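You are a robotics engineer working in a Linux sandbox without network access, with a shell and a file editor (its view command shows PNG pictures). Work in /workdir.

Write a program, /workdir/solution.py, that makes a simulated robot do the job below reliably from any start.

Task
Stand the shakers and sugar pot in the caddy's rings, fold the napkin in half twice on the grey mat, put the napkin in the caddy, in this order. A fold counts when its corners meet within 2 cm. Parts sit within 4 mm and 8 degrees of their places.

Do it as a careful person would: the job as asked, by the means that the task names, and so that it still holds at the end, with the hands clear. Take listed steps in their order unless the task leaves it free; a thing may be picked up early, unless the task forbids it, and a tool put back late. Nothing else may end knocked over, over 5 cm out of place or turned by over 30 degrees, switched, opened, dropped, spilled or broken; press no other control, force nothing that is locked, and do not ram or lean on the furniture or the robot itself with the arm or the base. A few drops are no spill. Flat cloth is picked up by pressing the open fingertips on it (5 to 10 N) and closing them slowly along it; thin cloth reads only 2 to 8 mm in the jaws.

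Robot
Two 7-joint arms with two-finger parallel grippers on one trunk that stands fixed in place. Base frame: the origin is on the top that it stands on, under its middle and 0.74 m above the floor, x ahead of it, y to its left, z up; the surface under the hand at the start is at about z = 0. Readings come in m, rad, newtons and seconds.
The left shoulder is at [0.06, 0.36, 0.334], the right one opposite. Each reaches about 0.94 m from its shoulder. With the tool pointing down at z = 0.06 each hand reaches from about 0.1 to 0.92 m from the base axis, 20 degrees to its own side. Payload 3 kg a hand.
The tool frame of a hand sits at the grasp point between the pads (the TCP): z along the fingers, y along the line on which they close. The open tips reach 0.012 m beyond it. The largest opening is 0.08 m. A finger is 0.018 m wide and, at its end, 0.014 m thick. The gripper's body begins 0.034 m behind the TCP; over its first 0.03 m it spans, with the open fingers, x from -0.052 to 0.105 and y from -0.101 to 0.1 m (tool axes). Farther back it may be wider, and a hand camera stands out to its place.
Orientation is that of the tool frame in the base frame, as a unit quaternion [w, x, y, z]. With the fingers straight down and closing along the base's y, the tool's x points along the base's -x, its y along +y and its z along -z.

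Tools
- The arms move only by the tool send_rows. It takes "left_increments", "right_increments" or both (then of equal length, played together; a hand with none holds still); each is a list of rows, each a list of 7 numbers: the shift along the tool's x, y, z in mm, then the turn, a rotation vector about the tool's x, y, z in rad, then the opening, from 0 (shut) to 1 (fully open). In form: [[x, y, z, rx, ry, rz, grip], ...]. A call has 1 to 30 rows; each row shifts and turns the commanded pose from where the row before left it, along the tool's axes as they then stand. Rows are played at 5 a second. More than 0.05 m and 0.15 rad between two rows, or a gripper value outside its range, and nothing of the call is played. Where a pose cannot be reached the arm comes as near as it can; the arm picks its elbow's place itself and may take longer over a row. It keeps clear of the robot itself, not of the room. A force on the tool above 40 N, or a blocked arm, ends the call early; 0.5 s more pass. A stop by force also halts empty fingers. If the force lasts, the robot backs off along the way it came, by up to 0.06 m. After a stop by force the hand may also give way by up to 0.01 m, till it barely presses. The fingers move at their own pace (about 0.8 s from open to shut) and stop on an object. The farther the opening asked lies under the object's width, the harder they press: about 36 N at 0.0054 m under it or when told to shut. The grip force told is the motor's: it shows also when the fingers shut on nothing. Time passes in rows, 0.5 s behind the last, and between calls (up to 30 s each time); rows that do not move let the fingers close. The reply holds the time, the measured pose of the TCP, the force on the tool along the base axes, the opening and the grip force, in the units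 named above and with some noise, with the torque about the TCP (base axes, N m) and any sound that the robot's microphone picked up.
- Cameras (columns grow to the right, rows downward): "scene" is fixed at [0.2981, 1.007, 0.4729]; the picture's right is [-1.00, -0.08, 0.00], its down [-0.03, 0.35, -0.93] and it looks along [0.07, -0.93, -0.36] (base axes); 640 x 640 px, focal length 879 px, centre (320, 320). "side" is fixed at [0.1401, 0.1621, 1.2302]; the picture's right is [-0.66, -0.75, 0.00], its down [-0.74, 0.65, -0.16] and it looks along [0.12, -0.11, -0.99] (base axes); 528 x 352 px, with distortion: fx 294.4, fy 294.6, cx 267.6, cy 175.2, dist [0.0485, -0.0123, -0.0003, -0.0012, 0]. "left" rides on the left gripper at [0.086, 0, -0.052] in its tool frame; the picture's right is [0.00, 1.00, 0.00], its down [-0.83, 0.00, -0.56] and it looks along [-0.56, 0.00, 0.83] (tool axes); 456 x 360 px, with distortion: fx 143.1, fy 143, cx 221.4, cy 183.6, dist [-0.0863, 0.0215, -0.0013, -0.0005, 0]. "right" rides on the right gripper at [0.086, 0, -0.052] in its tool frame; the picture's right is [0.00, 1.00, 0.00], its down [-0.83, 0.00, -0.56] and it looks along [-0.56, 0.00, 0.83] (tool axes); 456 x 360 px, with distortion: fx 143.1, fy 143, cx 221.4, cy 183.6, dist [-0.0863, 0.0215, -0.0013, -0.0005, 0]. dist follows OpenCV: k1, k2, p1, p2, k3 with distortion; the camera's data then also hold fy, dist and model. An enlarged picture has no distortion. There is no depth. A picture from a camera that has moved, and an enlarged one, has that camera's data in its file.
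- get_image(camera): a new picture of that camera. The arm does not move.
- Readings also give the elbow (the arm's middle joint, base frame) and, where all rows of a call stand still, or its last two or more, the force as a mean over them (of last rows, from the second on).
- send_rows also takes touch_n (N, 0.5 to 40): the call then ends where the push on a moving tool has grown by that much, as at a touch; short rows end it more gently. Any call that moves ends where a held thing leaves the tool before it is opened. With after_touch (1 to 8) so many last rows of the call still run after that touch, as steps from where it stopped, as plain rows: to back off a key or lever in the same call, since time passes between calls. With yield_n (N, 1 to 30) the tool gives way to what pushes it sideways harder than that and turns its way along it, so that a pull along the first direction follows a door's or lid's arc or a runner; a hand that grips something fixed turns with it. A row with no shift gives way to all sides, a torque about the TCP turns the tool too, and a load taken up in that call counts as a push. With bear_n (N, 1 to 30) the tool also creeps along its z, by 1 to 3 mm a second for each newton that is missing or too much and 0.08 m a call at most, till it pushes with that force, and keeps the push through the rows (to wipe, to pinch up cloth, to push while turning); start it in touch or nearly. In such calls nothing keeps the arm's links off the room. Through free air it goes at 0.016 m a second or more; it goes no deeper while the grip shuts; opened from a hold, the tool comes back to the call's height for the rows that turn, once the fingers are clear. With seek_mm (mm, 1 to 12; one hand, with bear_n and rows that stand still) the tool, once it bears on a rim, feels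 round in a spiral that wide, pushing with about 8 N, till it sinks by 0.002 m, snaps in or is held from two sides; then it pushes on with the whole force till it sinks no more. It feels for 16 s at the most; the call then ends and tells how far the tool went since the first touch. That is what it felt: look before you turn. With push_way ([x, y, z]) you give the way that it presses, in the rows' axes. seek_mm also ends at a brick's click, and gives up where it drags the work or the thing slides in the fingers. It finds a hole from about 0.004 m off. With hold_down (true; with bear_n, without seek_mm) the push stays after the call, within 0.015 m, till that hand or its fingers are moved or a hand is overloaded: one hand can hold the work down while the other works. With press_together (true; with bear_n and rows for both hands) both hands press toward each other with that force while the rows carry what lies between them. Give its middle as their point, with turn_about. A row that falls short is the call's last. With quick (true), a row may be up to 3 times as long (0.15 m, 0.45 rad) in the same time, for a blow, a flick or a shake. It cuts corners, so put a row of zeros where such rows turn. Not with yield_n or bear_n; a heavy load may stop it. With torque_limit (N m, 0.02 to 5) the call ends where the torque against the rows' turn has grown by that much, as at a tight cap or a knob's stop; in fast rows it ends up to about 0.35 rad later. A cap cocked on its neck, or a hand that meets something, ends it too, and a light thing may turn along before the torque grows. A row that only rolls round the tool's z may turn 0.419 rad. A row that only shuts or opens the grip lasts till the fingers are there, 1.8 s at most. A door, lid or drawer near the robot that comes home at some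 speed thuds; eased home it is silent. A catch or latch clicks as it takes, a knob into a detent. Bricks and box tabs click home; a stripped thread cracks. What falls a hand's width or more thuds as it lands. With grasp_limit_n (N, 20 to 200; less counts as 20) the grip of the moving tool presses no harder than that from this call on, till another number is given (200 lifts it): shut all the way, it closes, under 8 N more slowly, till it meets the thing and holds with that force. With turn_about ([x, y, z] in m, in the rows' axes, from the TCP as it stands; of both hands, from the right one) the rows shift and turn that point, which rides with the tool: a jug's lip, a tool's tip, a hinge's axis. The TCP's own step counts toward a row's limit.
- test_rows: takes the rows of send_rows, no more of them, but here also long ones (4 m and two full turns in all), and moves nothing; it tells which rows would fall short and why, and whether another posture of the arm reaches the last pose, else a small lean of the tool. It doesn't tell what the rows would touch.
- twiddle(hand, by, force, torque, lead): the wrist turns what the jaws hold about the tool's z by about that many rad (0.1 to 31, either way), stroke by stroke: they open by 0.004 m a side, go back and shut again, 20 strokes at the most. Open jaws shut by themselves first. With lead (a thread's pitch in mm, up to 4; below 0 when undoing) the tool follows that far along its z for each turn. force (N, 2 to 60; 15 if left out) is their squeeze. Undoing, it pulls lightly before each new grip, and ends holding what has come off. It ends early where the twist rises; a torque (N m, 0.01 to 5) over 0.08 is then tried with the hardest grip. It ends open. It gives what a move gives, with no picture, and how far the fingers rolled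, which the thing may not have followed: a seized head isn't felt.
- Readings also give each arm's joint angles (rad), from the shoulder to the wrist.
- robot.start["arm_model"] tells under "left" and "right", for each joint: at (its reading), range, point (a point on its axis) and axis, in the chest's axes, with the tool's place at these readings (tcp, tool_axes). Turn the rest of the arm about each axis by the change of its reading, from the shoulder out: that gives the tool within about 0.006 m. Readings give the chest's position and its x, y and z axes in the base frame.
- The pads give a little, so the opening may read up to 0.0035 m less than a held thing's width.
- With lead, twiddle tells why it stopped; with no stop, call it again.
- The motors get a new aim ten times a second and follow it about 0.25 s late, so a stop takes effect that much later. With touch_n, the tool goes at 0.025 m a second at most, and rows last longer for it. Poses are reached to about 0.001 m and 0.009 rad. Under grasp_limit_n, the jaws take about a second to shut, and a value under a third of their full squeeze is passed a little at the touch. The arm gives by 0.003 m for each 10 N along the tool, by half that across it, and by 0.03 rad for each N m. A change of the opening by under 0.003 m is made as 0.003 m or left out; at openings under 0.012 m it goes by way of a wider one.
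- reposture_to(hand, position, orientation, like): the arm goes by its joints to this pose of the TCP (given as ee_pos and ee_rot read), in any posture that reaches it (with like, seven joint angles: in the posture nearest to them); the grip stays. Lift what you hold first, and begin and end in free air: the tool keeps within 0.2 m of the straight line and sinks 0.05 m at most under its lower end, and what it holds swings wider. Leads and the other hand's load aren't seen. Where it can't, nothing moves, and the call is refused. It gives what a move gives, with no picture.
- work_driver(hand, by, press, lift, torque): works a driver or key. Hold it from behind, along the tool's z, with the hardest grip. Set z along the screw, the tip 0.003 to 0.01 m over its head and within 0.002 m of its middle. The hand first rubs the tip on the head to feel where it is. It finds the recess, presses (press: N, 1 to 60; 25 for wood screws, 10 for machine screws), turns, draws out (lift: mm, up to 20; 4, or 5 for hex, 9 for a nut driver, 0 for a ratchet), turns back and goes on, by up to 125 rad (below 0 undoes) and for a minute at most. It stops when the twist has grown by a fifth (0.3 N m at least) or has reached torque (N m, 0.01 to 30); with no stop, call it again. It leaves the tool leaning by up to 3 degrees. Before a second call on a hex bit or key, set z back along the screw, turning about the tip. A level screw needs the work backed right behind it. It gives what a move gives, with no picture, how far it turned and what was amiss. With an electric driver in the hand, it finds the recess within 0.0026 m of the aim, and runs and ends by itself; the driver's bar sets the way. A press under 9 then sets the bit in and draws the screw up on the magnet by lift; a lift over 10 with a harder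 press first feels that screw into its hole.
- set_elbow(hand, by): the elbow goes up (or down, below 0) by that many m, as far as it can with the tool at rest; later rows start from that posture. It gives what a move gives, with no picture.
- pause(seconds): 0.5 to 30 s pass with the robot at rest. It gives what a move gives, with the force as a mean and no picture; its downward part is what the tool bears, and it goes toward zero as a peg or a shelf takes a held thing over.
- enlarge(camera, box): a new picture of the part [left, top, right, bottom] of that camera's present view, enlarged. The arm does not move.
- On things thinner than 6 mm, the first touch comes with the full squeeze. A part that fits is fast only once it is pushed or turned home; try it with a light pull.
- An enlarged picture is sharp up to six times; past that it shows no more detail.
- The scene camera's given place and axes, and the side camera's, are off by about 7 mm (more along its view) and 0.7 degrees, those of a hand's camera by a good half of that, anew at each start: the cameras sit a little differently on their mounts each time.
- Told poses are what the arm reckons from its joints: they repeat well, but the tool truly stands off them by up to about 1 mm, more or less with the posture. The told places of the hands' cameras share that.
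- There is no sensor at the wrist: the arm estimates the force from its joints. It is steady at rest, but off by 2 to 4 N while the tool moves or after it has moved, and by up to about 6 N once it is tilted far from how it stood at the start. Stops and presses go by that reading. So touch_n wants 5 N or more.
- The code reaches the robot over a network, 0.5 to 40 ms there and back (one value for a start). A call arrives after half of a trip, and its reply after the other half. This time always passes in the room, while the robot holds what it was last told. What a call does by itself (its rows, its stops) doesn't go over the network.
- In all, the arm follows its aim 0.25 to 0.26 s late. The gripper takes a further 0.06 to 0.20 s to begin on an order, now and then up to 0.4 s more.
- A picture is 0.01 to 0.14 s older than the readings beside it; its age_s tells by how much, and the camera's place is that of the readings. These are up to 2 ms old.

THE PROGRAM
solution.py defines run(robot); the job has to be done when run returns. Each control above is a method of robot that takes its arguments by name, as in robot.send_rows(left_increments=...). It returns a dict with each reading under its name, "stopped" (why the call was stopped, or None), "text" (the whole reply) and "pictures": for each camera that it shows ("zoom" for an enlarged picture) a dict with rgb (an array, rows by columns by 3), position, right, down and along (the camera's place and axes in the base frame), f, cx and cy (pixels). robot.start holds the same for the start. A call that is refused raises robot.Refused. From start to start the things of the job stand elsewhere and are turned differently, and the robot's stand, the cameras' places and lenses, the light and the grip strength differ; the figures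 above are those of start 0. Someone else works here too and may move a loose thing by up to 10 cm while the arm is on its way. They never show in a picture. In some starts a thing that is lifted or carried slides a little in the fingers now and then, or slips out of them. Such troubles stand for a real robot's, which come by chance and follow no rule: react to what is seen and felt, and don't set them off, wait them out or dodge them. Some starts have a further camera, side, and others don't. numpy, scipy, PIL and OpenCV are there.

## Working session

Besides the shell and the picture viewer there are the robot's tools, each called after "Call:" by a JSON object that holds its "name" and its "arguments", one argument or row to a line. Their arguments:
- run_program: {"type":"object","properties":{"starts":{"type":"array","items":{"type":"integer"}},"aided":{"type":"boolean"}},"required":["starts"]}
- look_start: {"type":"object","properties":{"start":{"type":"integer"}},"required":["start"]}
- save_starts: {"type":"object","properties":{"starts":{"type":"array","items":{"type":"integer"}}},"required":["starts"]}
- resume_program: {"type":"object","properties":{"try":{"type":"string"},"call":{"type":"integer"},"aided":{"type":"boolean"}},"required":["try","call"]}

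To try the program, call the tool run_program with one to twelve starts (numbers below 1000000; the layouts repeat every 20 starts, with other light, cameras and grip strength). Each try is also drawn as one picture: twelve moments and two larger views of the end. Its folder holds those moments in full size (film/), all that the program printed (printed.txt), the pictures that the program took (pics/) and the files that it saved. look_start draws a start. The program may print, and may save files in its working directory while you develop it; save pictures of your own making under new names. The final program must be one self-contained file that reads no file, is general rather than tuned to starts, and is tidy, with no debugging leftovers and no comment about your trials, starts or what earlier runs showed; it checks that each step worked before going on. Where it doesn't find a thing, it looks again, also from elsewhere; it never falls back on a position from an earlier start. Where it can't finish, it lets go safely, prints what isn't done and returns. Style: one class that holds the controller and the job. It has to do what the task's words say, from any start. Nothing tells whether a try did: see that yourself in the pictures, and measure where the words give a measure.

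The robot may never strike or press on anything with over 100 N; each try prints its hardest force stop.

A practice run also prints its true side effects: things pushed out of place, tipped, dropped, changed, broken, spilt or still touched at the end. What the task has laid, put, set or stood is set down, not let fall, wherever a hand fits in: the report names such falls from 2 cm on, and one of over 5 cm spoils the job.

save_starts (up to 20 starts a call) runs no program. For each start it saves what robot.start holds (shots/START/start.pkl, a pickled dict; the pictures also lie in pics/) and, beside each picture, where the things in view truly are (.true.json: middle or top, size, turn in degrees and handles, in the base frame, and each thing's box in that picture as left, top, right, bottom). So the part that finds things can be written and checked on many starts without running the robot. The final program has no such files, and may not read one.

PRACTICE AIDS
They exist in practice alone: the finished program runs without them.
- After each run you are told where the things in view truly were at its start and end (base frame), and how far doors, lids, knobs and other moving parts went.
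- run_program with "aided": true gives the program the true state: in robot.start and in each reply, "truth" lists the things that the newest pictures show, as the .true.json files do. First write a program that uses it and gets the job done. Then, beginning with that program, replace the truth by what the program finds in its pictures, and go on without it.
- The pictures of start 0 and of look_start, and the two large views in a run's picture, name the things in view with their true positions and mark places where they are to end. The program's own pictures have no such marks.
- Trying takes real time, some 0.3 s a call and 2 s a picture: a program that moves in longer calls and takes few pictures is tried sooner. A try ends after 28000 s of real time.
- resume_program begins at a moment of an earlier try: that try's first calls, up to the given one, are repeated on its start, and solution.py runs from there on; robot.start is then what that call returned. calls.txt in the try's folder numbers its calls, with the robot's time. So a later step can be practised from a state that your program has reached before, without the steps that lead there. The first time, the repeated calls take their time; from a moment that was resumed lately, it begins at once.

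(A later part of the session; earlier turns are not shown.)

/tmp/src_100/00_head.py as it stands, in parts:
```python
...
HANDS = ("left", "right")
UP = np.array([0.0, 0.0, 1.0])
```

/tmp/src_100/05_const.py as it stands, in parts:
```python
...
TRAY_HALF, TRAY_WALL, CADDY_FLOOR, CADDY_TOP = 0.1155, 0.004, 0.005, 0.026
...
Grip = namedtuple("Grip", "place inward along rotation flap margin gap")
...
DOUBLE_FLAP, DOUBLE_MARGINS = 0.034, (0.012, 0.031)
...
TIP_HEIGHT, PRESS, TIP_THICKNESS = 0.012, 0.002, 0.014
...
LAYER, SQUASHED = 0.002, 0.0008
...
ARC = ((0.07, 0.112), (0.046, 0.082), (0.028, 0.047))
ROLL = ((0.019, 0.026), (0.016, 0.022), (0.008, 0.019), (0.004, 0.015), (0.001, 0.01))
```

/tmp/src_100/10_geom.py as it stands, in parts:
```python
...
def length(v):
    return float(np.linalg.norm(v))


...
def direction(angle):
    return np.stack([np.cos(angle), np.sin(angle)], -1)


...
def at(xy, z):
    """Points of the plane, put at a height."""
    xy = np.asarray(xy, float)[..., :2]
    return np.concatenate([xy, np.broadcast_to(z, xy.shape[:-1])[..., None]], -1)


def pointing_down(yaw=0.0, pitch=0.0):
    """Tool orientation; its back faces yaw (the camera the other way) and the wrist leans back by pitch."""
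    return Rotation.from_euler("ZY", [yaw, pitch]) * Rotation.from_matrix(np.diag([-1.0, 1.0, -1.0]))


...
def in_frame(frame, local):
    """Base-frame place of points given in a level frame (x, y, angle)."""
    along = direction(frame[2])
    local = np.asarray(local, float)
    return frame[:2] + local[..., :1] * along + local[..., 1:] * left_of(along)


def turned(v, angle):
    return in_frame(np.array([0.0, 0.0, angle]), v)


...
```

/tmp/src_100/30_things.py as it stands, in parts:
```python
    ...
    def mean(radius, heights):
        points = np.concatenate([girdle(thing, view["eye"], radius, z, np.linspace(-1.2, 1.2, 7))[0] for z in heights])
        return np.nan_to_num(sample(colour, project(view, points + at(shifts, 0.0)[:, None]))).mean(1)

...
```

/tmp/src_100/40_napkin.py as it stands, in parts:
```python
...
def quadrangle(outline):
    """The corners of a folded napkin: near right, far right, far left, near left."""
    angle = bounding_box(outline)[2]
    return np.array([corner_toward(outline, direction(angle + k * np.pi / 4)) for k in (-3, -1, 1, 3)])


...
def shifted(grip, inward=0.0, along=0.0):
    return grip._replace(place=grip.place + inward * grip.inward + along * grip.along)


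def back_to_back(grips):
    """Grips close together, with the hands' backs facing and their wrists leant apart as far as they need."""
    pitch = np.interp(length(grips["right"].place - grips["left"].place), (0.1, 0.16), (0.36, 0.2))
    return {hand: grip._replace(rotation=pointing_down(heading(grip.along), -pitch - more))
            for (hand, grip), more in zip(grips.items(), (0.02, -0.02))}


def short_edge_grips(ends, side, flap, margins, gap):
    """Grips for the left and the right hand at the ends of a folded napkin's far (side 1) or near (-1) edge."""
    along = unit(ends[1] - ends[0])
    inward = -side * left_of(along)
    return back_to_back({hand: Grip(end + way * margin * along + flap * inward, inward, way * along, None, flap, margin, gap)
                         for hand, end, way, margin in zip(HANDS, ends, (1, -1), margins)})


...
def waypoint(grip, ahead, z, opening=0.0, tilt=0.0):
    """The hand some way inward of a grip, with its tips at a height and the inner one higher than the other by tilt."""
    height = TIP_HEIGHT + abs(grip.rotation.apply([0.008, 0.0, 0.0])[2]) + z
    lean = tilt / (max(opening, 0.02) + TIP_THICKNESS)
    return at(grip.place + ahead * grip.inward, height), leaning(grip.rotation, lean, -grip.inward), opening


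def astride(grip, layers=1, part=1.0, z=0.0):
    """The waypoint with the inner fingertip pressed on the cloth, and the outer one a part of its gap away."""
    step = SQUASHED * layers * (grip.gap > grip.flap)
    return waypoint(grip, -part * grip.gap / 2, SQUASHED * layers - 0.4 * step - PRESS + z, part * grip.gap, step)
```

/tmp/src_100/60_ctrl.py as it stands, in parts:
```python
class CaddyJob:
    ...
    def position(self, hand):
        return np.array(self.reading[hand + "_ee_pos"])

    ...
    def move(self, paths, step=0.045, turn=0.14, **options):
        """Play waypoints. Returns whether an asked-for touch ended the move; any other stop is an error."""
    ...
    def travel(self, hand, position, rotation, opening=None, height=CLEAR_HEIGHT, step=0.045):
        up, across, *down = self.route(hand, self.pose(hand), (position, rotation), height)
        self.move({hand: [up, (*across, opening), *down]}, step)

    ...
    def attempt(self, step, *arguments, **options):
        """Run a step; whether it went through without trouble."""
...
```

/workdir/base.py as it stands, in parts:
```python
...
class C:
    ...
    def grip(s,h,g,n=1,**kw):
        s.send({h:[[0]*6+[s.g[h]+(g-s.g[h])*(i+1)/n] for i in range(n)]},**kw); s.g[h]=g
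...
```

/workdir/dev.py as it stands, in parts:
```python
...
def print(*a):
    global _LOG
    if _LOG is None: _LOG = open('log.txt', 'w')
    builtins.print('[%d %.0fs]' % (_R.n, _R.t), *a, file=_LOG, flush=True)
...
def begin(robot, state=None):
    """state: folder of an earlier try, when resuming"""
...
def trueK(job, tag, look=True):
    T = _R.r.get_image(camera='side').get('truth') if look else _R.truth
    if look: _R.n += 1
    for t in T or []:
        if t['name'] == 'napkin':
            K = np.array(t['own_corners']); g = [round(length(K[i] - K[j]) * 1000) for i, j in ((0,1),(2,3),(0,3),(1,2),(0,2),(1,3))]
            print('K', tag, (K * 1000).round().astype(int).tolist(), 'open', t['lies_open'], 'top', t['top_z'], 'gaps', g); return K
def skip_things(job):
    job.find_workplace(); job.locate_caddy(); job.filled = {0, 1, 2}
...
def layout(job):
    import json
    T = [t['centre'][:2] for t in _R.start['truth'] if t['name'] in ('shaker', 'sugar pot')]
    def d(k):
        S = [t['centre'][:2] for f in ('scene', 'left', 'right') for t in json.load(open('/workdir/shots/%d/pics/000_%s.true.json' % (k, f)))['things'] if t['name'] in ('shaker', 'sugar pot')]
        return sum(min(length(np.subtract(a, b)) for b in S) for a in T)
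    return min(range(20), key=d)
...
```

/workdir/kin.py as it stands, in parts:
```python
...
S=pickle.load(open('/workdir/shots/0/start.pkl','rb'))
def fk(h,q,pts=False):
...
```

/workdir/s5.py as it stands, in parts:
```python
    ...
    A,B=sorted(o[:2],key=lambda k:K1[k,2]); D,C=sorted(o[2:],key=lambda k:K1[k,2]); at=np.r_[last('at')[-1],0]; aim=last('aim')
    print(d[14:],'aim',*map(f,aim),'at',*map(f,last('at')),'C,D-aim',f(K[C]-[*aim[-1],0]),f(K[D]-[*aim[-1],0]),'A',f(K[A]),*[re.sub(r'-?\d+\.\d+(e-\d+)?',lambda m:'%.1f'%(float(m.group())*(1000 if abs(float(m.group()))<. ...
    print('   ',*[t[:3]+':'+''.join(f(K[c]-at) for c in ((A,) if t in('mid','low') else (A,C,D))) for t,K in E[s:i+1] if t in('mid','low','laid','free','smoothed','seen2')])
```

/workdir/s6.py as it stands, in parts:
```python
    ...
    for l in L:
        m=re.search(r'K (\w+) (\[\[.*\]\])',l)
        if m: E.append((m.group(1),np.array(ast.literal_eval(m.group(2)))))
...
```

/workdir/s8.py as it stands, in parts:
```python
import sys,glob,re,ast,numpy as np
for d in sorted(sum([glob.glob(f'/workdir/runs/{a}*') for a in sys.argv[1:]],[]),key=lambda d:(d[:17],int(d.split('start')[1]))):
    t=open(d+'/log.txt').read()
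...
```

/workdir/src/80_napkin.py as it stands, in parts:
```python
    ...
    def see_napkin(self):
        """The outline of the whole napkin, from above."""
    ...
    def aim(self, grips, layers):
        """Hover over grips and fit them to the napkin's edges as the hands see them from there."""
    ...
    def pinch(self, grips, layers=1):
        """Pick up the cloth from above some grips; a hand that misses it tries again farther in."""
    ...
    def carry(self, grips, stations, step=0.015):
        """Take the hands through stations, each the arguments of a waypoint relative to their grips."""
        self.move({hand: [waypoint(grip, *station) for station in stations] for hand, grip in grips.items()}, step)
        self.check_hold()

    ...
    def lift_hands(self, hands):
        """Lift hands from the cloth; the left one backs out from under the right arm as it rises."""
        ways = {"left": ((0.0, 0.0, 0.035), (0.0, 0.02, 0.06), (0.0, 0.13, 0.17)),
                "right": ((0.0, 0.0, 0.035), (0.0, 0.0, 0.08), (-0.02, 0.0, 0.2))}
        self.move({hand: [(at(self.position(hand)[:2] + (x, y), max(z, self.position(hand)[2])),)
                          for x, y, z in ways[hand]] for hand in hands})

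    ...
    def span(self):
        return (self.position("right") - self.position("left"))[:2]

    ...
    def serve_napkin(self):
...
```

```bash
cd /workdir; python3 s4.py 104 | cut -c1-170; python3 st.py 104
```

```text
104_start0  press [((16.7), 7.8, 0.3), ((16.6), 13.7, 26.0)]  w pinch [4.7, 4.8]
   aimed (-17 -29 9) (-15 -18 6) (63 15 10) (37 23 4) 91
   held  (-25 -30 2) (-27 -13 1) (21 11 49) (4 18 41) 77
   air   (-13 -29 -40) (-20 -12 -36) (20 11 26) (4 18 14) 83
   laid  (-28 -29 7) (-30 -12 6) (21 10 52) (5 17 39) 77
   open  (-53 -28 12) (-65 -11 6) (18 3 16) (7 13 20) 84
   seen2 (-54 -28 12) (-65 -11 6) (19 5 13) (7 13 19) 85
104_start2  press [((16.9), 7.8, 0.3), ((17.3), 14.4, 0.1)]  w pinch [4.1, 4.6]
   aimed (-17 -20 1) (-15 -9 2) (-19 -20 8) (-11 -23 5) 14
   held  (-19 -20 1) (-24 -8 2) (-22 -18 1) (-13 -21 2) 17
   air   (-18 -17 -30) (-20 -3 -34) (-20 -14 -31) (-12 -18 -26) 18
   laid  (-24 -20 6) (-28 -5 8) (-26 -16 7) (-17 -19 7) 17
   open  (-47 -21 5) (-58 -4 6) (-57 -16 6) (-51 -20 6) 20
   seen2 (-49 -19 6) (-59 -3 6) (-58 -14 6) (-49 -20 7) 19
104_start3  press [((16.9), 5.2, 0.4), ((16.8), 14.7, 10.0)]  w pinch [8.5, 3.7]
   aimed (-18 -18 4) (-15 -3 4) (-9 -20 8) (-1 -23 6) 24
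   held  (-34 -11 1) (-35 9 3) (-19 -18 1) (-10 -20 2) 38
   air   (-15 -8 -51) (-26 15 -42) (-15 -16 -32) (-8 -19 -25) 42
   laid  (-21 -11 5) (-40 8 10) (-22 -18 11) (-12 -20 9) 39
   open  (-42 -10 5) (-66 12 6) (-45 -16 5) (-47 -20 6) 38
   seen2 (-42 -10 6) (-67 12 7) (-48 -20 6) (-46 -22 6) 39
104_start4  press [((16.6), 9.8, 0.3), ((16.4), 12.0, -9.0)]  w pinch [7.5, 6.8]
   aimed (-8 -19 1) (-8 -8 2) (-18 -14 1) (-6 -3 15) 21
   held  (-14 -15 1) (-22 -5 2) (-14 -14 5) (-12 -1 4) 14
   air   (-1 -10 -40) (-5 -1 -41) (-2 -11 -35) (-10 1 -24) 21
   laid  (-22 -13 6) (-26 -2 6) (-20 -13 7) (-14 0 9) 15
   open  (-42 -12 5) (-49 1 5) (-58 -11 5) (-50 1 7) 16
   seen2 (-43 -12 6) (-47 0 6) (-58 -10 6) (-49 -2 13) 15
104_start5  press [((16.7), 10.2, 0.3), ((16.6), 10.9, 0.1)]  w pinch [7.8, 4.2]
   aimed (-16 -20 1) (-14 -6 2) (-15 -21 5) (-8 -21 5) 16
   held  (-23 -20 3) (-23 -5 3) (-22 -21 3) (-9 -21 6) 21
   air   (-21 -10 -39) (-20 0 -31) (-23 -16 -29) (-11 -19 -23) 22
   laid  (-27 -19 6) (-26 -2 7) (-25 -18 10) (-14 -19 8) 20
   open  (-50 -18 6) (-52 1 6) (-50 -17 6) (-48 -19 8) 20
   seen2 (-50 -17 6) (-52 1 6) (-52 -17 7) (-48 -20 7) 21
104_start6  press [((16.8), 8.4, 0.8), ((16.8), 11.6, 0.7)]  w pinch [3.1, 7.3]
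   aimed (9 -124 8) (12 -115 5) (-29 -5 1) (-9 -12 28) 125
   held  (-50 -90 8) (-48 -73 16) (-32 0 1) (3 8 20) 112
   air   (-27 -98 -40) (20 -84 -13) (-29 -14 -26) (-1 8 -6) 114
   laid  (-8 -68 64) (-26 -55 57) (-27 -16 6) (-1 6 23) 84
   open  (-13 -61 67) (-30 -52 58) (-32 -15 6) (-4 10 18) 86
   seen2 (-18 -50 67) (-33 -49 57) (-37 -12 6) (-15 11 14) 80
104_start7  press [((17.4), 11.0, 0.4), ((16.7), 7.0, 0.1)]  w pinch [6.2, 7.3]
   aimed (-12 -18 2) (-12 -5 2) (-17 -17 6) (-7 -16 5) 13
   held  (-19 -17 2) (-24 -2 2) (-21 -15 2) (-10 -16 4) 19
   air   (-14 -10 -46) (-14 3 -39) (-19 -11 -34) (-11 -13 -25) 21
   laid  (-11 -13 5) (-29 2 6) (-26 -14 7) (-15 -15 7) 23
   open  (-33 -12 5) (-59 2 5) (-60 -14 5) (-51 -15 7) 29
   seen2 (-33 -12 6) (-58 4 6) (-57 -13 6) (-46 -15 7) 29
104_start8  press [((16.4), 7.0, 0.3), ((16.8), 12.1, 0.1)]  w pinch [6.6, 7.8]
   aimed (-15 -20 1) (-14 -7 2) (-19 -19 7) (-11 -18 7) 13
   held  (-24 -17 2) (-25 -3 2) (-22 -16 3) (-12 -17 4) 19
   air   (-18 -6 -52) (-15 2 -38) (-14 -12 -36) (-11 -16 -26) 28
   laid  (-38 -8 6) (-28 4 7) (-25 -12 6) (-15 -14 7) 23
   open  (-64 -9 6) (-56 5 6) (-61 -12 6) (-50 -15 7) 20
   seen2 (-64 -8 6) (-55 3 7) (-61 -12 9) (-50 -15 8) 18
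104_start9  press [((18.1), 10.6, 0.4), ((17.0), 11.2, 0.1)]  w pinch [6.5, 6.5]
   aimed (-16 -17 2) (-14 0 2) (-13 -16 6) (-5 -21 2) 22
   held  (-24 -12 1) (-25 6 2) (-20 -13 1) (-12 -20 3) 29
   air   (-16 -8 -45) (-14 9 -37) (-16 -10 -34) (-14 -18 -24) 29
   laid  (-34 -5 6) (-26 10 17) (-26 -9 8) (-18 -17 6) 30
   open  (-60 -7 5) (-56 10 10) (-56 -10 6) (-48 -17 6) 28
   seen2 (-62 -6 7) (-56 9 15) (-56 -11 10) (-48 -17 7) 28
104_start10  press [((17.8), 9.5, 0.3), ((16.9), 12.7, 40.0)]  w pinch [4.0, 6.9]
   aimed (-16 -21 3) (-18 -6 4) (-19 -16 9) (-5 -16 16) 20
   held  (-21 -19 1) (-25 -3 1) (-25 -15 1) (-13 -16 4) 17
   air   (-4 -17 -42) (-8 1 -43) (-12 -13 -41) (-14 -16 -25) 25
   laid  (-26 -14 6) (-29 0 11) (-28 -13 13) (-15 -15 12) 20
   open  (-53 -13 5) (-59 1 6) (-54 -13 6) (-50 -16 7) 19
   seen2 (-53 -14 6) (-59 1 6) (-54 -13 6) (-46 -17 11) 22
104_start11  press [((17.6), 9.7, 0.3), ((17.0), 10.8, 0.1)]  w pinch [6.6, 6.9]
   aimed (-18 -20 3) (-18 -1 3) (-14 -20 6) (-7 -23 4) 24
   held  (-24 -17 1) (-27 1 2) (-22 -19 1) (-11 -24 3) 29
   air   (-12 -15 -43) (-10 5 -42) (-18 -15 -34) (-12 -22 -24) 32
   laid  (-28 -8 7) (-27 5 7) (-24 -17 6) (-15 -21 7) 28
   open  (-49 -15 5) (-53 5 6) (-52 -18 6) (-54 -21 7) 26
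   seen2 (-50 -15 9) (-54 5 6) (-54 -18 11) (-53 -23 11) 28
104_start12  press [((16.7), 9.7, 0.3), ((16.7), 13.0, 19.0)]  w pinch [7.0, 6.2]
   aimed (-16 -18 1) (-17 -4 1) (-20 -18 4) (-6 -12 11) 17
   held  (-23 -18 1) (-25 0 1) (-24 -16 1) (-13 -12 3) 18
   air   (-9 -18 -42) (-11 3 -42) (-14 -14 -39) (-9 -11 -27) 21
   laid  (-27 -9 6) (-29 2 6) (-28 -14 7) (-16 -12 9) 19
   open  (-51 -9 5) (-54 3 5) (-58 -12 6) (-52 -13 7) 16
   seen2 (-51 -9 6) (-56 4 6) (-60 -13 7) (-51 -13 10) 18
0 0 0: n4 F1(3 9 -3)(0 -1 3) |(2 11 -3)(80 44 1)(54 52 -5) 91 |(-11 17 -6)(73 33 1)(61 41 7) 85
2 1 0: n4 F1(3 7 -3)(-1 -3 4) |(2 11 1)(-2 0 7)(6 -3 4) 14 |(-10 16 0)(-9 5 0)(0 -1 1) 19
3 0 1: n4 F1(3 11 -5)(-1 -2 2) |(3 15 0)(9 -2 4)(17 -5 2) 24 |(-25 22 1)(-6 -9 0)(-4 -12 0) 39
4 1 1: n4 F1(2 7 -4)(-5 -13 7) |(0 11 1)(-10 5 0)(2 16 14) 21 |(-4 12 0)(-15 2 0)(-6 10 7) 15
5 0 2: n4 F1(3 11 -3)(0 0 2) |(2 14 1)(1 -1 4)(8 -1 4) 16 |(-2 18 0)(-1 0 1)(2 -3 1) 21
6 1 2: n4 F1(4 8 -1)(0 -2 2) |(3 9 -3)(-38 119 -7)(-18 112 20) 125 |(-15 1 -10)(-19 38 -61)(3 61 -53) 80 T1  stopped in row 4 (right hand): the force on the tool passed
7 0 0: n4 F1(2 9 -5)(-1 -3 4) |(0 13 0)(-5 1 4)(5 2 3) 13 |(-25 16 0)(-24 -1 0)(-13 -3 1) 29
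8 1 0: n4 F1(3 8 -4)(-2 -4 4) |(1 13 1)(-4 1 6)(4 2 6) 13 |(9 11 1)(3 -4 3)(14 -7 2) 18
9 0 1: n4 F1(3 13 -5)(0 2 0) |(2 17 0)(3 1 4)(11 -4 0) 22 |(6 15 8)(6 -5 3)(14 -11 0) 28
10 1 1: n4 F1(0 11 -4)(-4 -8 6) |(-2 15 1)(-3 5 6)(11 5 13) 20 |(-6 15 0)(-1 1 0)(7 -3 5) 22
11 0 2: n4 F1(2 14 -6)(0 1 1) |(0 19 0)(4 0 3)(11 -3 1) 24 |(-4 20 -3)(-4 -3 2)(-3 -8 2) 28
12 1 2: n4 F1(1 11 -2)(2 -6 7) |(-1 15 0)(-4 0 3)(10 6 10) 17 |(-5 13 0)(-9 -4 1)(0 -4 4) 18
```

```bash
cd /workdir; grep -h "press\|STOP" runs/10[345]*/log.txt | grep -v ">>" | sed 's/np.float64//g' | awk '{print substr($0,1,190)}' | grep -B0 "STOP" | head -12; cat kin.py | head -40
```

```text
[116 244s] STOP [([-0.0, 1.0, 3.0], [0.555, 0.062, 0.022], 0.0106, [1.45, 1.03, -0.85, 1.79, 1.41, 0.85, -1.75])]
--
[109 226s] STOP [([-2.0, -1.0, 1.0], [0.447, -0.273, 0.017], 0.0799, [-0.42, 0.46, 0.61, 2.69, 0.54, -0.02, -1.77])]
[110 227s] STOP [([-3.0, -4.0, 27.0], [0.447, -0.271, 0.016], 0.0667, [-0.43, 0.47, 0.61, 2.69, 0.54, -0.03, -1.77])]
[111 228s] STOP [([0.0, -2.0, 14.0], [0.444, -0.27, 0.016], 0.0535, [-0.44, 0.46, 0.63, 2.7, 0.54, -0.03, -1.76])]
import numpy as np,pickle
from scipy.spatial.transform import Rotation as Rot
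from scipy.optimize import least_squares
S=pickle.load(open('/workdir/shots/0/start.pkl','rb'))
def fk(h,q,pts=False):
    m=S['arm_model'][h]; R=np.eye(3); t=np.zeros(3); P=[]
    for i in range(7):
        a=np.array(m['axis'][i]);a=a/np.linalg.norm(a);p=np.array(m['point'][i])
        P.append(R@p+t+[0,0,.334])
        Ri=Rot.from_rotvec(a*(q[i]-m['at'][i])).as_matrix()
        t=R@(p-Ri@p)+t; R=R@Ri
    p=R@np.array(m['tcp'])+t+[0,0,.334]; Rt=R@np.array(m['tool_axes']).T
    return (p,Rt,P) if pts else (p,Rt)
def down(yaw=0.0, pitch=0.0,roll=0):
    return (Rot.from_euler('z',yaw)*Rot.from_euler('y',pitch)*Rot.from_euler('x',roll)).as_matrix()@np.diag([-1.,1,-1])
def ik(h,p,R,q0=None):
    m=S['arm_model'][h]; lo,hi=np.array(m['range']).T
    if q0 is None:
        az=np.arctan2(p[1]-m['point'][0][1],p[0]-.06)
        q0=np.array([az*m['axis'][0][2],0.3,0,2.0,0,0.8,0.])
    def f(q):
        pp,RR=fk(h,q); return np.r_[pp-p,0.2*Rot.from_matrix(RR@R.T).as_rotvec(),1e-4*(q-q0)]
    r=least_squares(f,np.clip(q0,lo+1e-3,hi-1e-3),bounds=(lo,hi),max_nfev=60)
    return r.x,np.linalg.norm(r.fun[:6])
if __name__=='__main__':
    for h in('left','right'):
        print(h)
        for x in (0.15,0.2,0.25,0.3,0.4,0.5,0.6):
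            print(x,' '.join('%3d'%(1000*ik(h,np.array([x,y,0.012]),down())[1]) for y in np.arange(0.2,-0.6,-0.05)))
        print('y  ',' '.join('%3d'%round(100*y) for y in np.arange(0.2,-0.6,-0.05)))
```

```bash
cd /workdir; cat > k6.py <<'E'
from kin import *
def jac(h,q):
    p,R=fk(h,q); J=[]
    for i in range(7):
        d=np.zeros(7); d[i]=1e-5; p2,R2=fk(h,q+d); J.append(np.r_[(p2-p)/1e-5,Rot.from_matrix(R2@R.T).as_rotvec()/1e-5])
    return np.array(J).T
def amp(q): return np.linalg.norm(np.linalg.pinv(jac('right',q).T)[:3],2)
q=np.array([-0.42, 0.46, 0.61, 2.69, 0.54, -0.02, -1.77]); p,R=fk('right',q); print(p,amp(q), np.round(R,2)); print(np.round(S['arm_model']['right']['range'],2).tolist())
for P in (p,p+[.03,0,0],p+[0,.08,0],p+[.03,.08,0]):
  print(P)
  qq=q.copy()
  for q3 in (1.0,.8,.6,.4,.2,0,-.2,-.4,-.6):
    def f(x):
        pp,RR=fk('right',x); return np.r_[pp-P,.2*Rot.from_matrix(RR@R.T).as_rotvec(),.1*(x[2]-q3)]
    r=least_squares(f,qq); qq=r.x; print('  ',np.round(qq,2),round(amp(qq),1),np.round(fk('right',qq,True)[2][3],3))
E
python3 k6.py
```

```text
[ 0.44652797 -0.27086266  0.01685904] 6.559771461848475 [[-0.2  -0.98  0.05]
 [-0.94  0.21  0.25]
 [-0.26  0.01 -0.97]]
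[[-2.86, 2.86], [-1.73, 1.73], [-2.86, 2.86], [0.1, 3.04], [-2.86, 2.86], [-0.58, 3.12], [-3.65, 2.08]]
[ 0.44652797 -0.27086266  0.01685904]
   [-0.71  0.85  1.    2.32  1.96 -0.47 -3.31] 8.9 [ 0.308 -0.481  0.509]
   [-0.55  0.74  0.8   2.24  2.36 -0.36 -3.68] 6.6 [ 0.308 -0.443  0.53 ]
   [-0.43  0.69  0.6   2.18  2.78 -0.33 -4.11] 5.2 [ 0.309 -0.422  0.536]
   [-0.31  0.65  0.4   2.16  3.2  -0.32 -4.55] 5.1 [ 0.31  -0.407  0.539]
   [-0.2   0.62  0.2   2.19  3.59 -0.33 -4.96] 5.7 [ 0.309 -0.393  0.543]
   [-0.06  0.6  -0.    2.24  3.94 -0.36 -5.32] 7.8 [ 0.307 -0.375  0.547]
   [ 0.11  0.6  -0.2   2.3   4.21 -0.43 -5.58] 10.1 [ 0.306 -0.349  0.549]
   [ 0.3   0.63 -0.4   2.33  4.4  -0.51 -5.73] 10.4 [ 0.306 -0.317  0.545]
   [ 0.5   0.69 -0.6   2.36  4.55 -0.63 -5.81] 9.0 [ 0.305 -0.278  0.534]
[ 0.47652797 -0.27086266  0.01685904]
   [-0.7   0.93  1.    2.19  2.02 -0.54 -3.43] 7.3 [ 0.319 -0.486  0.487]
   [-0.55  0.81  0.8   2.12  2.39 -0.43 -3.75] 5.7 [ 0.32  -0.448  0.511]
   [-0.42  0.74  0.6   2.07  2.77 -0.39 -4.12] 5.1 [ 0.32  -0.424  0.521]
   [-0.3   0.7   0.4   2.05  3.14 -0.38 -4.49] 5.2 [ 0.321 -0.406  0.526]
   [-0.17  0.68  0.2   2.06  3.5  -0.39 -4.84] 5.5 [ 0.32  -0.389  0.53 ]
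   [-0.03  0.66  0.    2.11  3.82 -0.42 -5.16] 6.4 [ 0.319 -0.368  0.533]
   [ 0.13  0.66 -0.2   2.15  4.08 -0.48 -5.4 ] 7.7 [ 0.317 -0.343  0.534]
   [ 0.31  0.68 -0.4   2.19  4.29 -0.56 -5.57] 8.3 [ 0.316 -0.312  0.531]
   [ 0.5   0.75 -0.6   2.22  4.46 -0.67 -5.68] 7.8 [ 0.315 -0.274  0.52 ]
[ 0.44652797 -0.19086266  0.01685904]
   [-0.49  0.87  1.    2.29  1.86 -0.49 -3.03] 9.8 [ 0.331 -0.426  0.504]
   [-0.33  0.75  0.8   2.21  2.24 -0.36 -3.36] 7.5 [ 0.322 -0.386  0.527]
   [-0.2   0.69  0.6   2.13  2.69 -0.32 -3.81] 5.2 [ 0.319 -0.365  0.533]
   [-0.09  0.66  0.4   2.11  3.13 -0.31 -4.27] 5.2 [ 0.317 -0.351  0.536]
   [ 0.02  0.64  0.2   2.13  3.55 -0.31 -4.71] 5.7 [ 0.313 -0.339  0.539]
   [ 0.15  0.62 -0.    2.19  3.94 -0.34 -5.11] 8.0 [ 0.308 -0.323  0.544]
   [ 0.31  0.62 -0.2   2.25  4.24 -0.41 -5.39] 10.9 [ 0.301 -0.299  0.545]
   [ 0.5   0.64 -0.4   2.29  4.44 -0.5  -5.55] 11.1 [ 0.294 -0.267  0.542]
   [ 0.7   0.7  -0.6   2.31  4.58 -0.62 -5.62] 9.3 [ 0.286 -0.229  0.531]
[ 0.47652797 -0.19086266  0.01685904]
   [-0.49  0.95  1.    2.15  1.95 -0.55 -3.19] 7.8 [ 0.342 -0.432  0.482]
   [-0.34  0.82  0.8   2.08  2.31 -0.43 -3.49] 6.3 [ 0.334 -0.394  0.508]
   [-0.21  0.76  0.6   2.02  2.7  -0.38 -3.86] 5.2 [ 0.33  -0.37   0.517]
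   [-0.09  0.72  0.4   1.99  3.09 -0.37 -4.25] 5.2 [ 0.327 -0.352  0.522]
   [ 0.03  0.69  0.2   2.01  3.46 -0.37 -4.62] 5.6 [ 0.323 -0.336  0.526]
   [ 0.16  0.68  0.    2.05  3.81 -0.4  -4.95] 6.6 [ 0.319 -0.318  0.529]
   [ 0.32  0.67 -0.2   2.1   4.09 -0.46 -5.21] 8.0 [ 0.313 -0.294  0.53 ]
   [ 0.49  0.7  -0.4   2.14  4.31 -0.54 -5.39] 8.7 [ 0.306 -0.264  0.527]
   [ 0.68  0.76 -0.6   2.17  4.48 -0.66 -5.5 ] 8.1 [ 0.297 -0.227  0.515]
```

```bash
cd /workdir; sed -i 's/for q3 in (1.0,.8,.6,.4,.2,0,-.2,-.4,-.6)/for q3 in (.6,.8,.6,.4,.2,0,-.2,-.4)/' k6.py; python3 k6.py | sed -n 4,50p; grep -h "\] press" runs/10[345]*/log.txt | sed 's/np.float64//g' | python3 -c "
import sys,ast
R=[ast.literal_eval(l.split('press ')[1]) for l in sys.stdin]
R=[r[1] for r in R if len(r)==2]
for r in sorted(R,key=lambda r:r[2])[:70:2]: print('%.1f %.0f %.2f'%(r[0]*1000,r[1],r[2]),end=' | ')"
```

```text
[[-2.86, 2.86], [-1.73, 1.73], [-2.86, 2.86], [0.1, 3.04], [-2.86, 2.86], [-0.58, 3.12], [-3.65, 2.08]]
[ 0.44652797 -0.27086266  0.01685904]
   [-0.39  0.45  0.6   2.68  0.66 -0.01 -1.86] 6.8 [ 0.263 -0.392  0.588]
   [-0.52  0.5   0.73  2.69  0.73 -0.08 -1.96] 7.0 [ 0.265 -0.414  0.582]
   [-0.39  0.45  0.6   2.68  0.66 -0.01 -1.86] 6.8 [ 0.263 -0.392  0.588]
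   [-0.11  0.41  0.4   2.61  1.11  0.09 -2.21] 11.3 [ 0.258 -0.35   0.594]
   [ 0.11  0.39  0.2   2.59  1.25  0.16 -2.31] 11.0 [ 0.252 -0.323  0.596]
   [ 0.32  0.39  0.    2.57  1.34  0.23 -2.36] 10.0 [ 0.245 -0.299  0.596]
   [ 0.53  0.4  -0.2   2.57  1.41  0.3  -2.39] 9.0 [ 0.238 -0.275  0.595]
   [ 0.74  0.42 -0.4   2.56  1.47  0.38 -2.41] 8.2 [ 0.229 -0.25   0.591]
[ 0.47652797 -0.27086266  0.01685904]
   [-0.68  0.59  0.6   2.57 -0.77  0.08 -0.76] 9.5 [ 0.269 -0.47   0.56 ]
   [-0.95  0.75  0.8   2.51 -1.22  0.27 -0.44] 8.9 [ 0.258 -0.535  0.527]
   [-0.68  0.59  0.6   2.57 -0.77  0.08 -0.76] 9.5 [ 0.269 -0.47   0.56 ]
   [-0.47  0.52  0.47  2.62 -0.44 -0.01 -0.98] 8.3 [ 0.274 -0.427  0.571]
   [-0.36  0.53  0.29  2.59 -0.89 -0.11 -0.57] 13.1 [ 0.282 -0.418  0.566]
   [-0.03  0.66 -0.    2.11 -2.47 -0.42  1.13] 6.4 [ 0.319 -0.368  0.533]
   [ 0.13  0.66 -0.2   2.15 -2.2  -0.48  0.88] 7.7 [ 0.317 -0.343  0.534]
   [ 0.31  0.68 -0.4   2.19 -1.99 -0.56  0.71] 8.3 [ 0.316 -0.312  0.531]
[ 0.44652797 -0.19086266  0.01685904]
   [-0.19  0.49  0.59  2.64  0.57 -0.06 -1.61] 6.4 [ 0.275 -0.354  0.58 ]
   [-0.28  0.55  0.74  2.6   0.98 -0.14 -2.  ] 10.2 [ 0.285 -0.367  0.571]
   [-0.19  0.49  0.59  2.64  0.57 -0.06 -1.61] 6.4 [ 0.275 -0.354  0.58 ]
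   [-0.27  0.53  0.42  2.62 -0.72 -0.06 -0.56] 10.7 [ 0.284 -0.388  0.57 ]
   [-0.13  0.53  0.24  2.58 -1.05 -0.14 -0.23] 17.4 [ 0.289 -0.37   0.567]
   [ 0.15  0.62 -0.    2.19 -2.34 -0.34  1.17] 8.0 [ 0.308 -0.323  0.544]
   [ 0.31  0.62 -0.2   2.25 -2.04 -0.41  0.89] 10.9 [ 0.301 -0.299  0.545]
   [ 0.5   0.64 -0.4   2.29 -1.85 -0.5   0.74] 11.1 [ 0.294 -0.267  0.542]
[ 0.47652797 -0.19086266  0.01685904]
   [-0.24  0.52  0.55  2.58  0.25 -0.01 -1.38] 6.0 [ 0.282 -0.37   0.573]
   [-0.29  0.56  0.67  2.57  0.71 -0.09 -1.8 ] 6.8 [ 0.287 -0.374  0.568]
   [-0.24  0.52  0.55  2.58  0.25 -0.01 -1.38] 6.0 [ 0.282 -0.37   0.573]
   [ 0.02  0.48  0.4   2.52  0.8   0.06 -1.79] 7.7 [ 0.272 -0.323  0.58 ]
   [ 0.26  0.46  0.2   2.47  1.08  0.14 -1.99] 9.4 [ 0.261 -0.29   0.582]
   [ 0.47  0.45  0.    2.45  1.22  0.22 -2.09] 8.9 [ 0.249 -0.264  0.582]
   [ 0.68  0.46 -0.2   2.44  1.32  0.3  -2.14] 8.1 [ 0.237 -0.239  0.581]
   [ 0.88  0.5  -0.4   2.43  1.41  0.38 -2.17] 7.3 [ 0.223 -0.212  0.576]
16.3 14 -0.03 | 16.8 15 0.01 | 16.6 14 0.03 | 17.0 11 0.08 | 16.6 11 0.11 | 16.9 19 0.12 | 17.3 14 0.13 | 16.9 12 0.17 | 17.1 10 0.19 | 16.9 13 0.20 | 17.3 16 0.20 | 15.7 3 0.29 | 15.6 9 0.29 | 15.7 6 0.30 | 15.6 6 0.30 | 15.2 6 0.31 | 15.3 3 0.32 | 15.5 2 0.32 | 15.8 4 0.32 | 16.4 8 0.32 | 16.1 6 0.33 | 15.8 6 0.34 | 15.6 4 0.35 | 13.2 5 0.50 | 13.4 9 0.53 | 13.4 7 0.53 | 13.3 8 0.54 | 13.1 6 0.54 | 13.5 8 0.54 | 13.2 7 0.54 | 13.5 7 0.55 | 13.5 4 0.55 | 13.5 4 0.55 | 13.5 5 0.55 | 13.0 6 0.55 | 
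```

```bash
cd /workdir; python3 - <<'E'
s=open('src/40_napkin.py').read()
s=s.replace('''    step = SQUASHED * layers * (grip.gap > grip.flap)
    return waypoint(grip, -part * grip.gap / 2, SQUASHED * layers - 0.4 * step - PRESS + z, part * grip.gap, step)''','''    step = SQUASHED * layers * (grip.gap > grip.flap) - (WALL if layers == 4 else 0)
    return waypoint(grip, -part * grip.gap / 2, SQUASHED * layers - 0.4 * abs(step) - PRESS + z, part * grip.gap, step)''')
open('src/40_napkin.py','w').write(s)
E
cat > e.py <<'E'
PICS = False; LAST = 2; WALL = 0
MID = ((.115, .10), (.085, .07), (.058, .043), (.036, .026), (.026, .022), (.016, .019), (.007, .015), (.001, .01))
BIAS1 = {"left": (.018, -.008), "right": (0.008, 0.004)}; BIAS2 = {"left": (.013, .001), "right": (.010, -.001)}
FOLD_MARGINS = (.04, .04); PIN = .0015; DOUBLE_FLAP = .036; DOUBLE_MARGINS = (.022, .031)
LANDING = {2: MID, 4: ARC + ROLL}
SPEED = .0045; SLIDE, DRAG_MARGIN = 1, .025
R1 = ((.06, .085, 0), (.015, .06, -.006), (-.02, .045, -.011), (-.022, .038, -.011), (-.012, .024, -.011), (-.004, .012, -.008), (0, .005, -.002), (0, 0, 0))
R2 = ((.06, .085, 0), (.015, .05, -.004), (-.012, .032, -.008), (-.014, .024, -.008), (-.007, .014, -.006), (-.002, .007, -.003), (0, .004, 0), (0, 0, 0))
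def transfer(self, tray, flap, margin, wall, roll, back, press=.004, gap=.08):
    global PRESS, WALL
    corners = quadrangle(self.see_napkin()); PRESS, WALL = press, wall
    grips = short_edge_grips(corners[[3, 0]], -1, .018, (0.024, .022), gap)
    grips = self.aim(grips, 4)
    grips = back_to_back({h: shifted(g, flap - .018, (margin - .022) * (h == 'right')) for h, g in grips.items()})
    self.pinch({hand: grip._replace(inward=-grip.inward, flap=0.15) for hand, grip in grips.items()}, 4)
    trueK(self, "held")
    self.carry(grips, ((0.0, 0.02), (0.015, 0.07), (0.03, 0.17)), 0.02)
    half = length(self.span()) / 2
    frame = self.caddy if tray else np.array([.485, -.21, 0])
    grips = short_edge_grips([in_frame(frame, (-0.022, side * half)) for side in (1, -1)], -1, 0.0, (0.0, 0.0), 0.0)
    self.carry(grips, ((0.075, 0.17),), 0.025)
    trueK(self, "air"); print('tcp', [self.position(h).tolist() for h in HANDS])
    floor = CADDY_FLOOR * tray + 4 * SQUASHED
    self.carry(grips, [(ahead, floor + z, 0.0, tilt) for ahead, z, tilt in roll], 0.01)
    trueK(self, "laid"); print('tcp', [self.position(h).tolist() for h in HANDS])
    self.held, self.napkin = [], frame[:2]
    self.attempt(self.carry, grips, [(part * (gap / 2 - back), floor - .002, part * gap) for part in (0, *np.linspace(0, 1, 16), 1)])
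    trueK(self, "open"); print('tcp', [self.position(h).tolist() for h in HANDS])
    self.move({hand: [(self.position(hand) + z * UP,) for z in (0.01, 0.03, 0.08)] for hand in grips}, 0.02)
    self.lift_hands(grips)
def square(self, over):
    c = quadrangle(self.see_napkin()); local = turned(c[0] - self.caddy[:2], -self.caddy[2]); print("sq local", local)
    g = Grip(c[0] + turned((.05, .075), self.caddy[2]), direction(self.caddy[2]), None, pointing_down(self.caddy[2] + np.pi, 0), 0, 0, 0)
    shift = turned(-local - (TRAY_HALF - TRAY_WALL) - over, self.caddy[2])
    z = CADDY_FLOOR + 4 * SQUASHED - .003
    self.travel("right", at(g.place, .1), g.rotation, .06)
    self.move({"right": [waypoint(g, 0, z + dz, .06) for dz in (.06, .03, .015, .006, .002, 0, 0)]}, .02)
    trueK(self, "sqdown"); print("w sq", self.reading["right_ft_force"])
    self.move({"right": [waypoint(g._replace(place=g.place + shift), 0, z, .06)]}, .004)
    trueK(self, "sqslid"); print("w sq", self.reading["right_ft_force"])
    self.move({"right": [(self.position("right") + z * UP,) for z in (0.01, 0.03, 0.1)]}, 0.02)
    self.see_napkin()
@guarded
def run(robot):
    job = begin(robot); k = [0, 2, 3, 4, 5, 6, 7, 8, 9, 10, 11, 12].index(layout(job))
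    V = [(.018, .020, 0, R1, .015), (.009, .014, 0, R2, .02), (-.003, .014, .003, R2, .02)]
    print("VAR", k % 3)
    skip_things(job); job.serve_napkin()
    for rep in range(3): transfer(job, rep == 2, *V[k % 3])
    square(job, .008)
E
cat > s9.py <<'E'
# s9.py run: per transfer: corner offsets from their mean before -> change
import sys,glob,re,ast,numpy as np
f=lambda v:'(%s)'%' '.join('%d'%x for x in np.round(v))
sp=lambda K:np.linalg.norm(K[:,None]-K,axis=2).max()
rows=[]
for d in sorted(sum([glob.glob(f'/workdir/runs/{a}*') for a in sys.argv[1:] if a[0]!='-'],[]),key=lambda d:(d[:17],int(d.split('start')[1]))):
    L=open(d+'/log.txt').read().split('\n'); E=[]; var=''
    for l in L:
        m=re.search(r'K (\w+) (\[\[.*\]\])',l)
        if m: E.append((m.group(1),np.array(ast.literal_eval(m.group(2)))))
        if '] VAR' in l: var=l.split('VAR')[1]
        if '] w pinch' in l: E.append(('w',ast.literal_eval(l.split('pinch ')[1])))
        if 'Trouble' in l: E.append(('T',None))
    tags=[e[0] for e in E]
    if 'seen2' not in tags: rows.append((var,d[14:]+var+' no fold')); continue
    i=tags.index('seen2'); K=[e[1] for e in E[:i] if e[0]=='aimed'][-1]; o=np.argsort(K[:,0]); K1=[e[1] for e in E[:tags.index('seen1')] if e[0]=='mid'][-1]
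    A,B=sorted(o[:2],key=lambda k:K1[k,2]); D,C=sorted(o[2:],key=lambda k:K1[k,2]); o=[A,B,C,D]
    P=E[i][1][o]; s=d[14:]+var+' '+''.join(f((P[j]-P.mean(0))[:2]) for j in range(4))+' %d'%sp(P); x=''; act=False
    for t,K in E[i+1:]:
        if t=='w': x+=' w%.0f/%.0f'%(K[0]*1000,K[-1]*1000); act=True
        if t=='T': x+=' T'
        if t=='sqdown': x+=' sq'; act=True
        if t=='seen2' and act:
            Q=K[o]; D=Q-P; D=D-D.mean(0); s+='\n     '+x+' d'+''.join(f(D[j][:2]) for j in range(4))+' z%d -> %d'%(Q[:,2].max(),sp(Q)); P=Q; x=''; act=False
    rows.append((var,s+x))
for v,s in sorted(rows,key=lambda r:r[0]): print(s)
E
sh mk.sh
```

```text
(no output)
```

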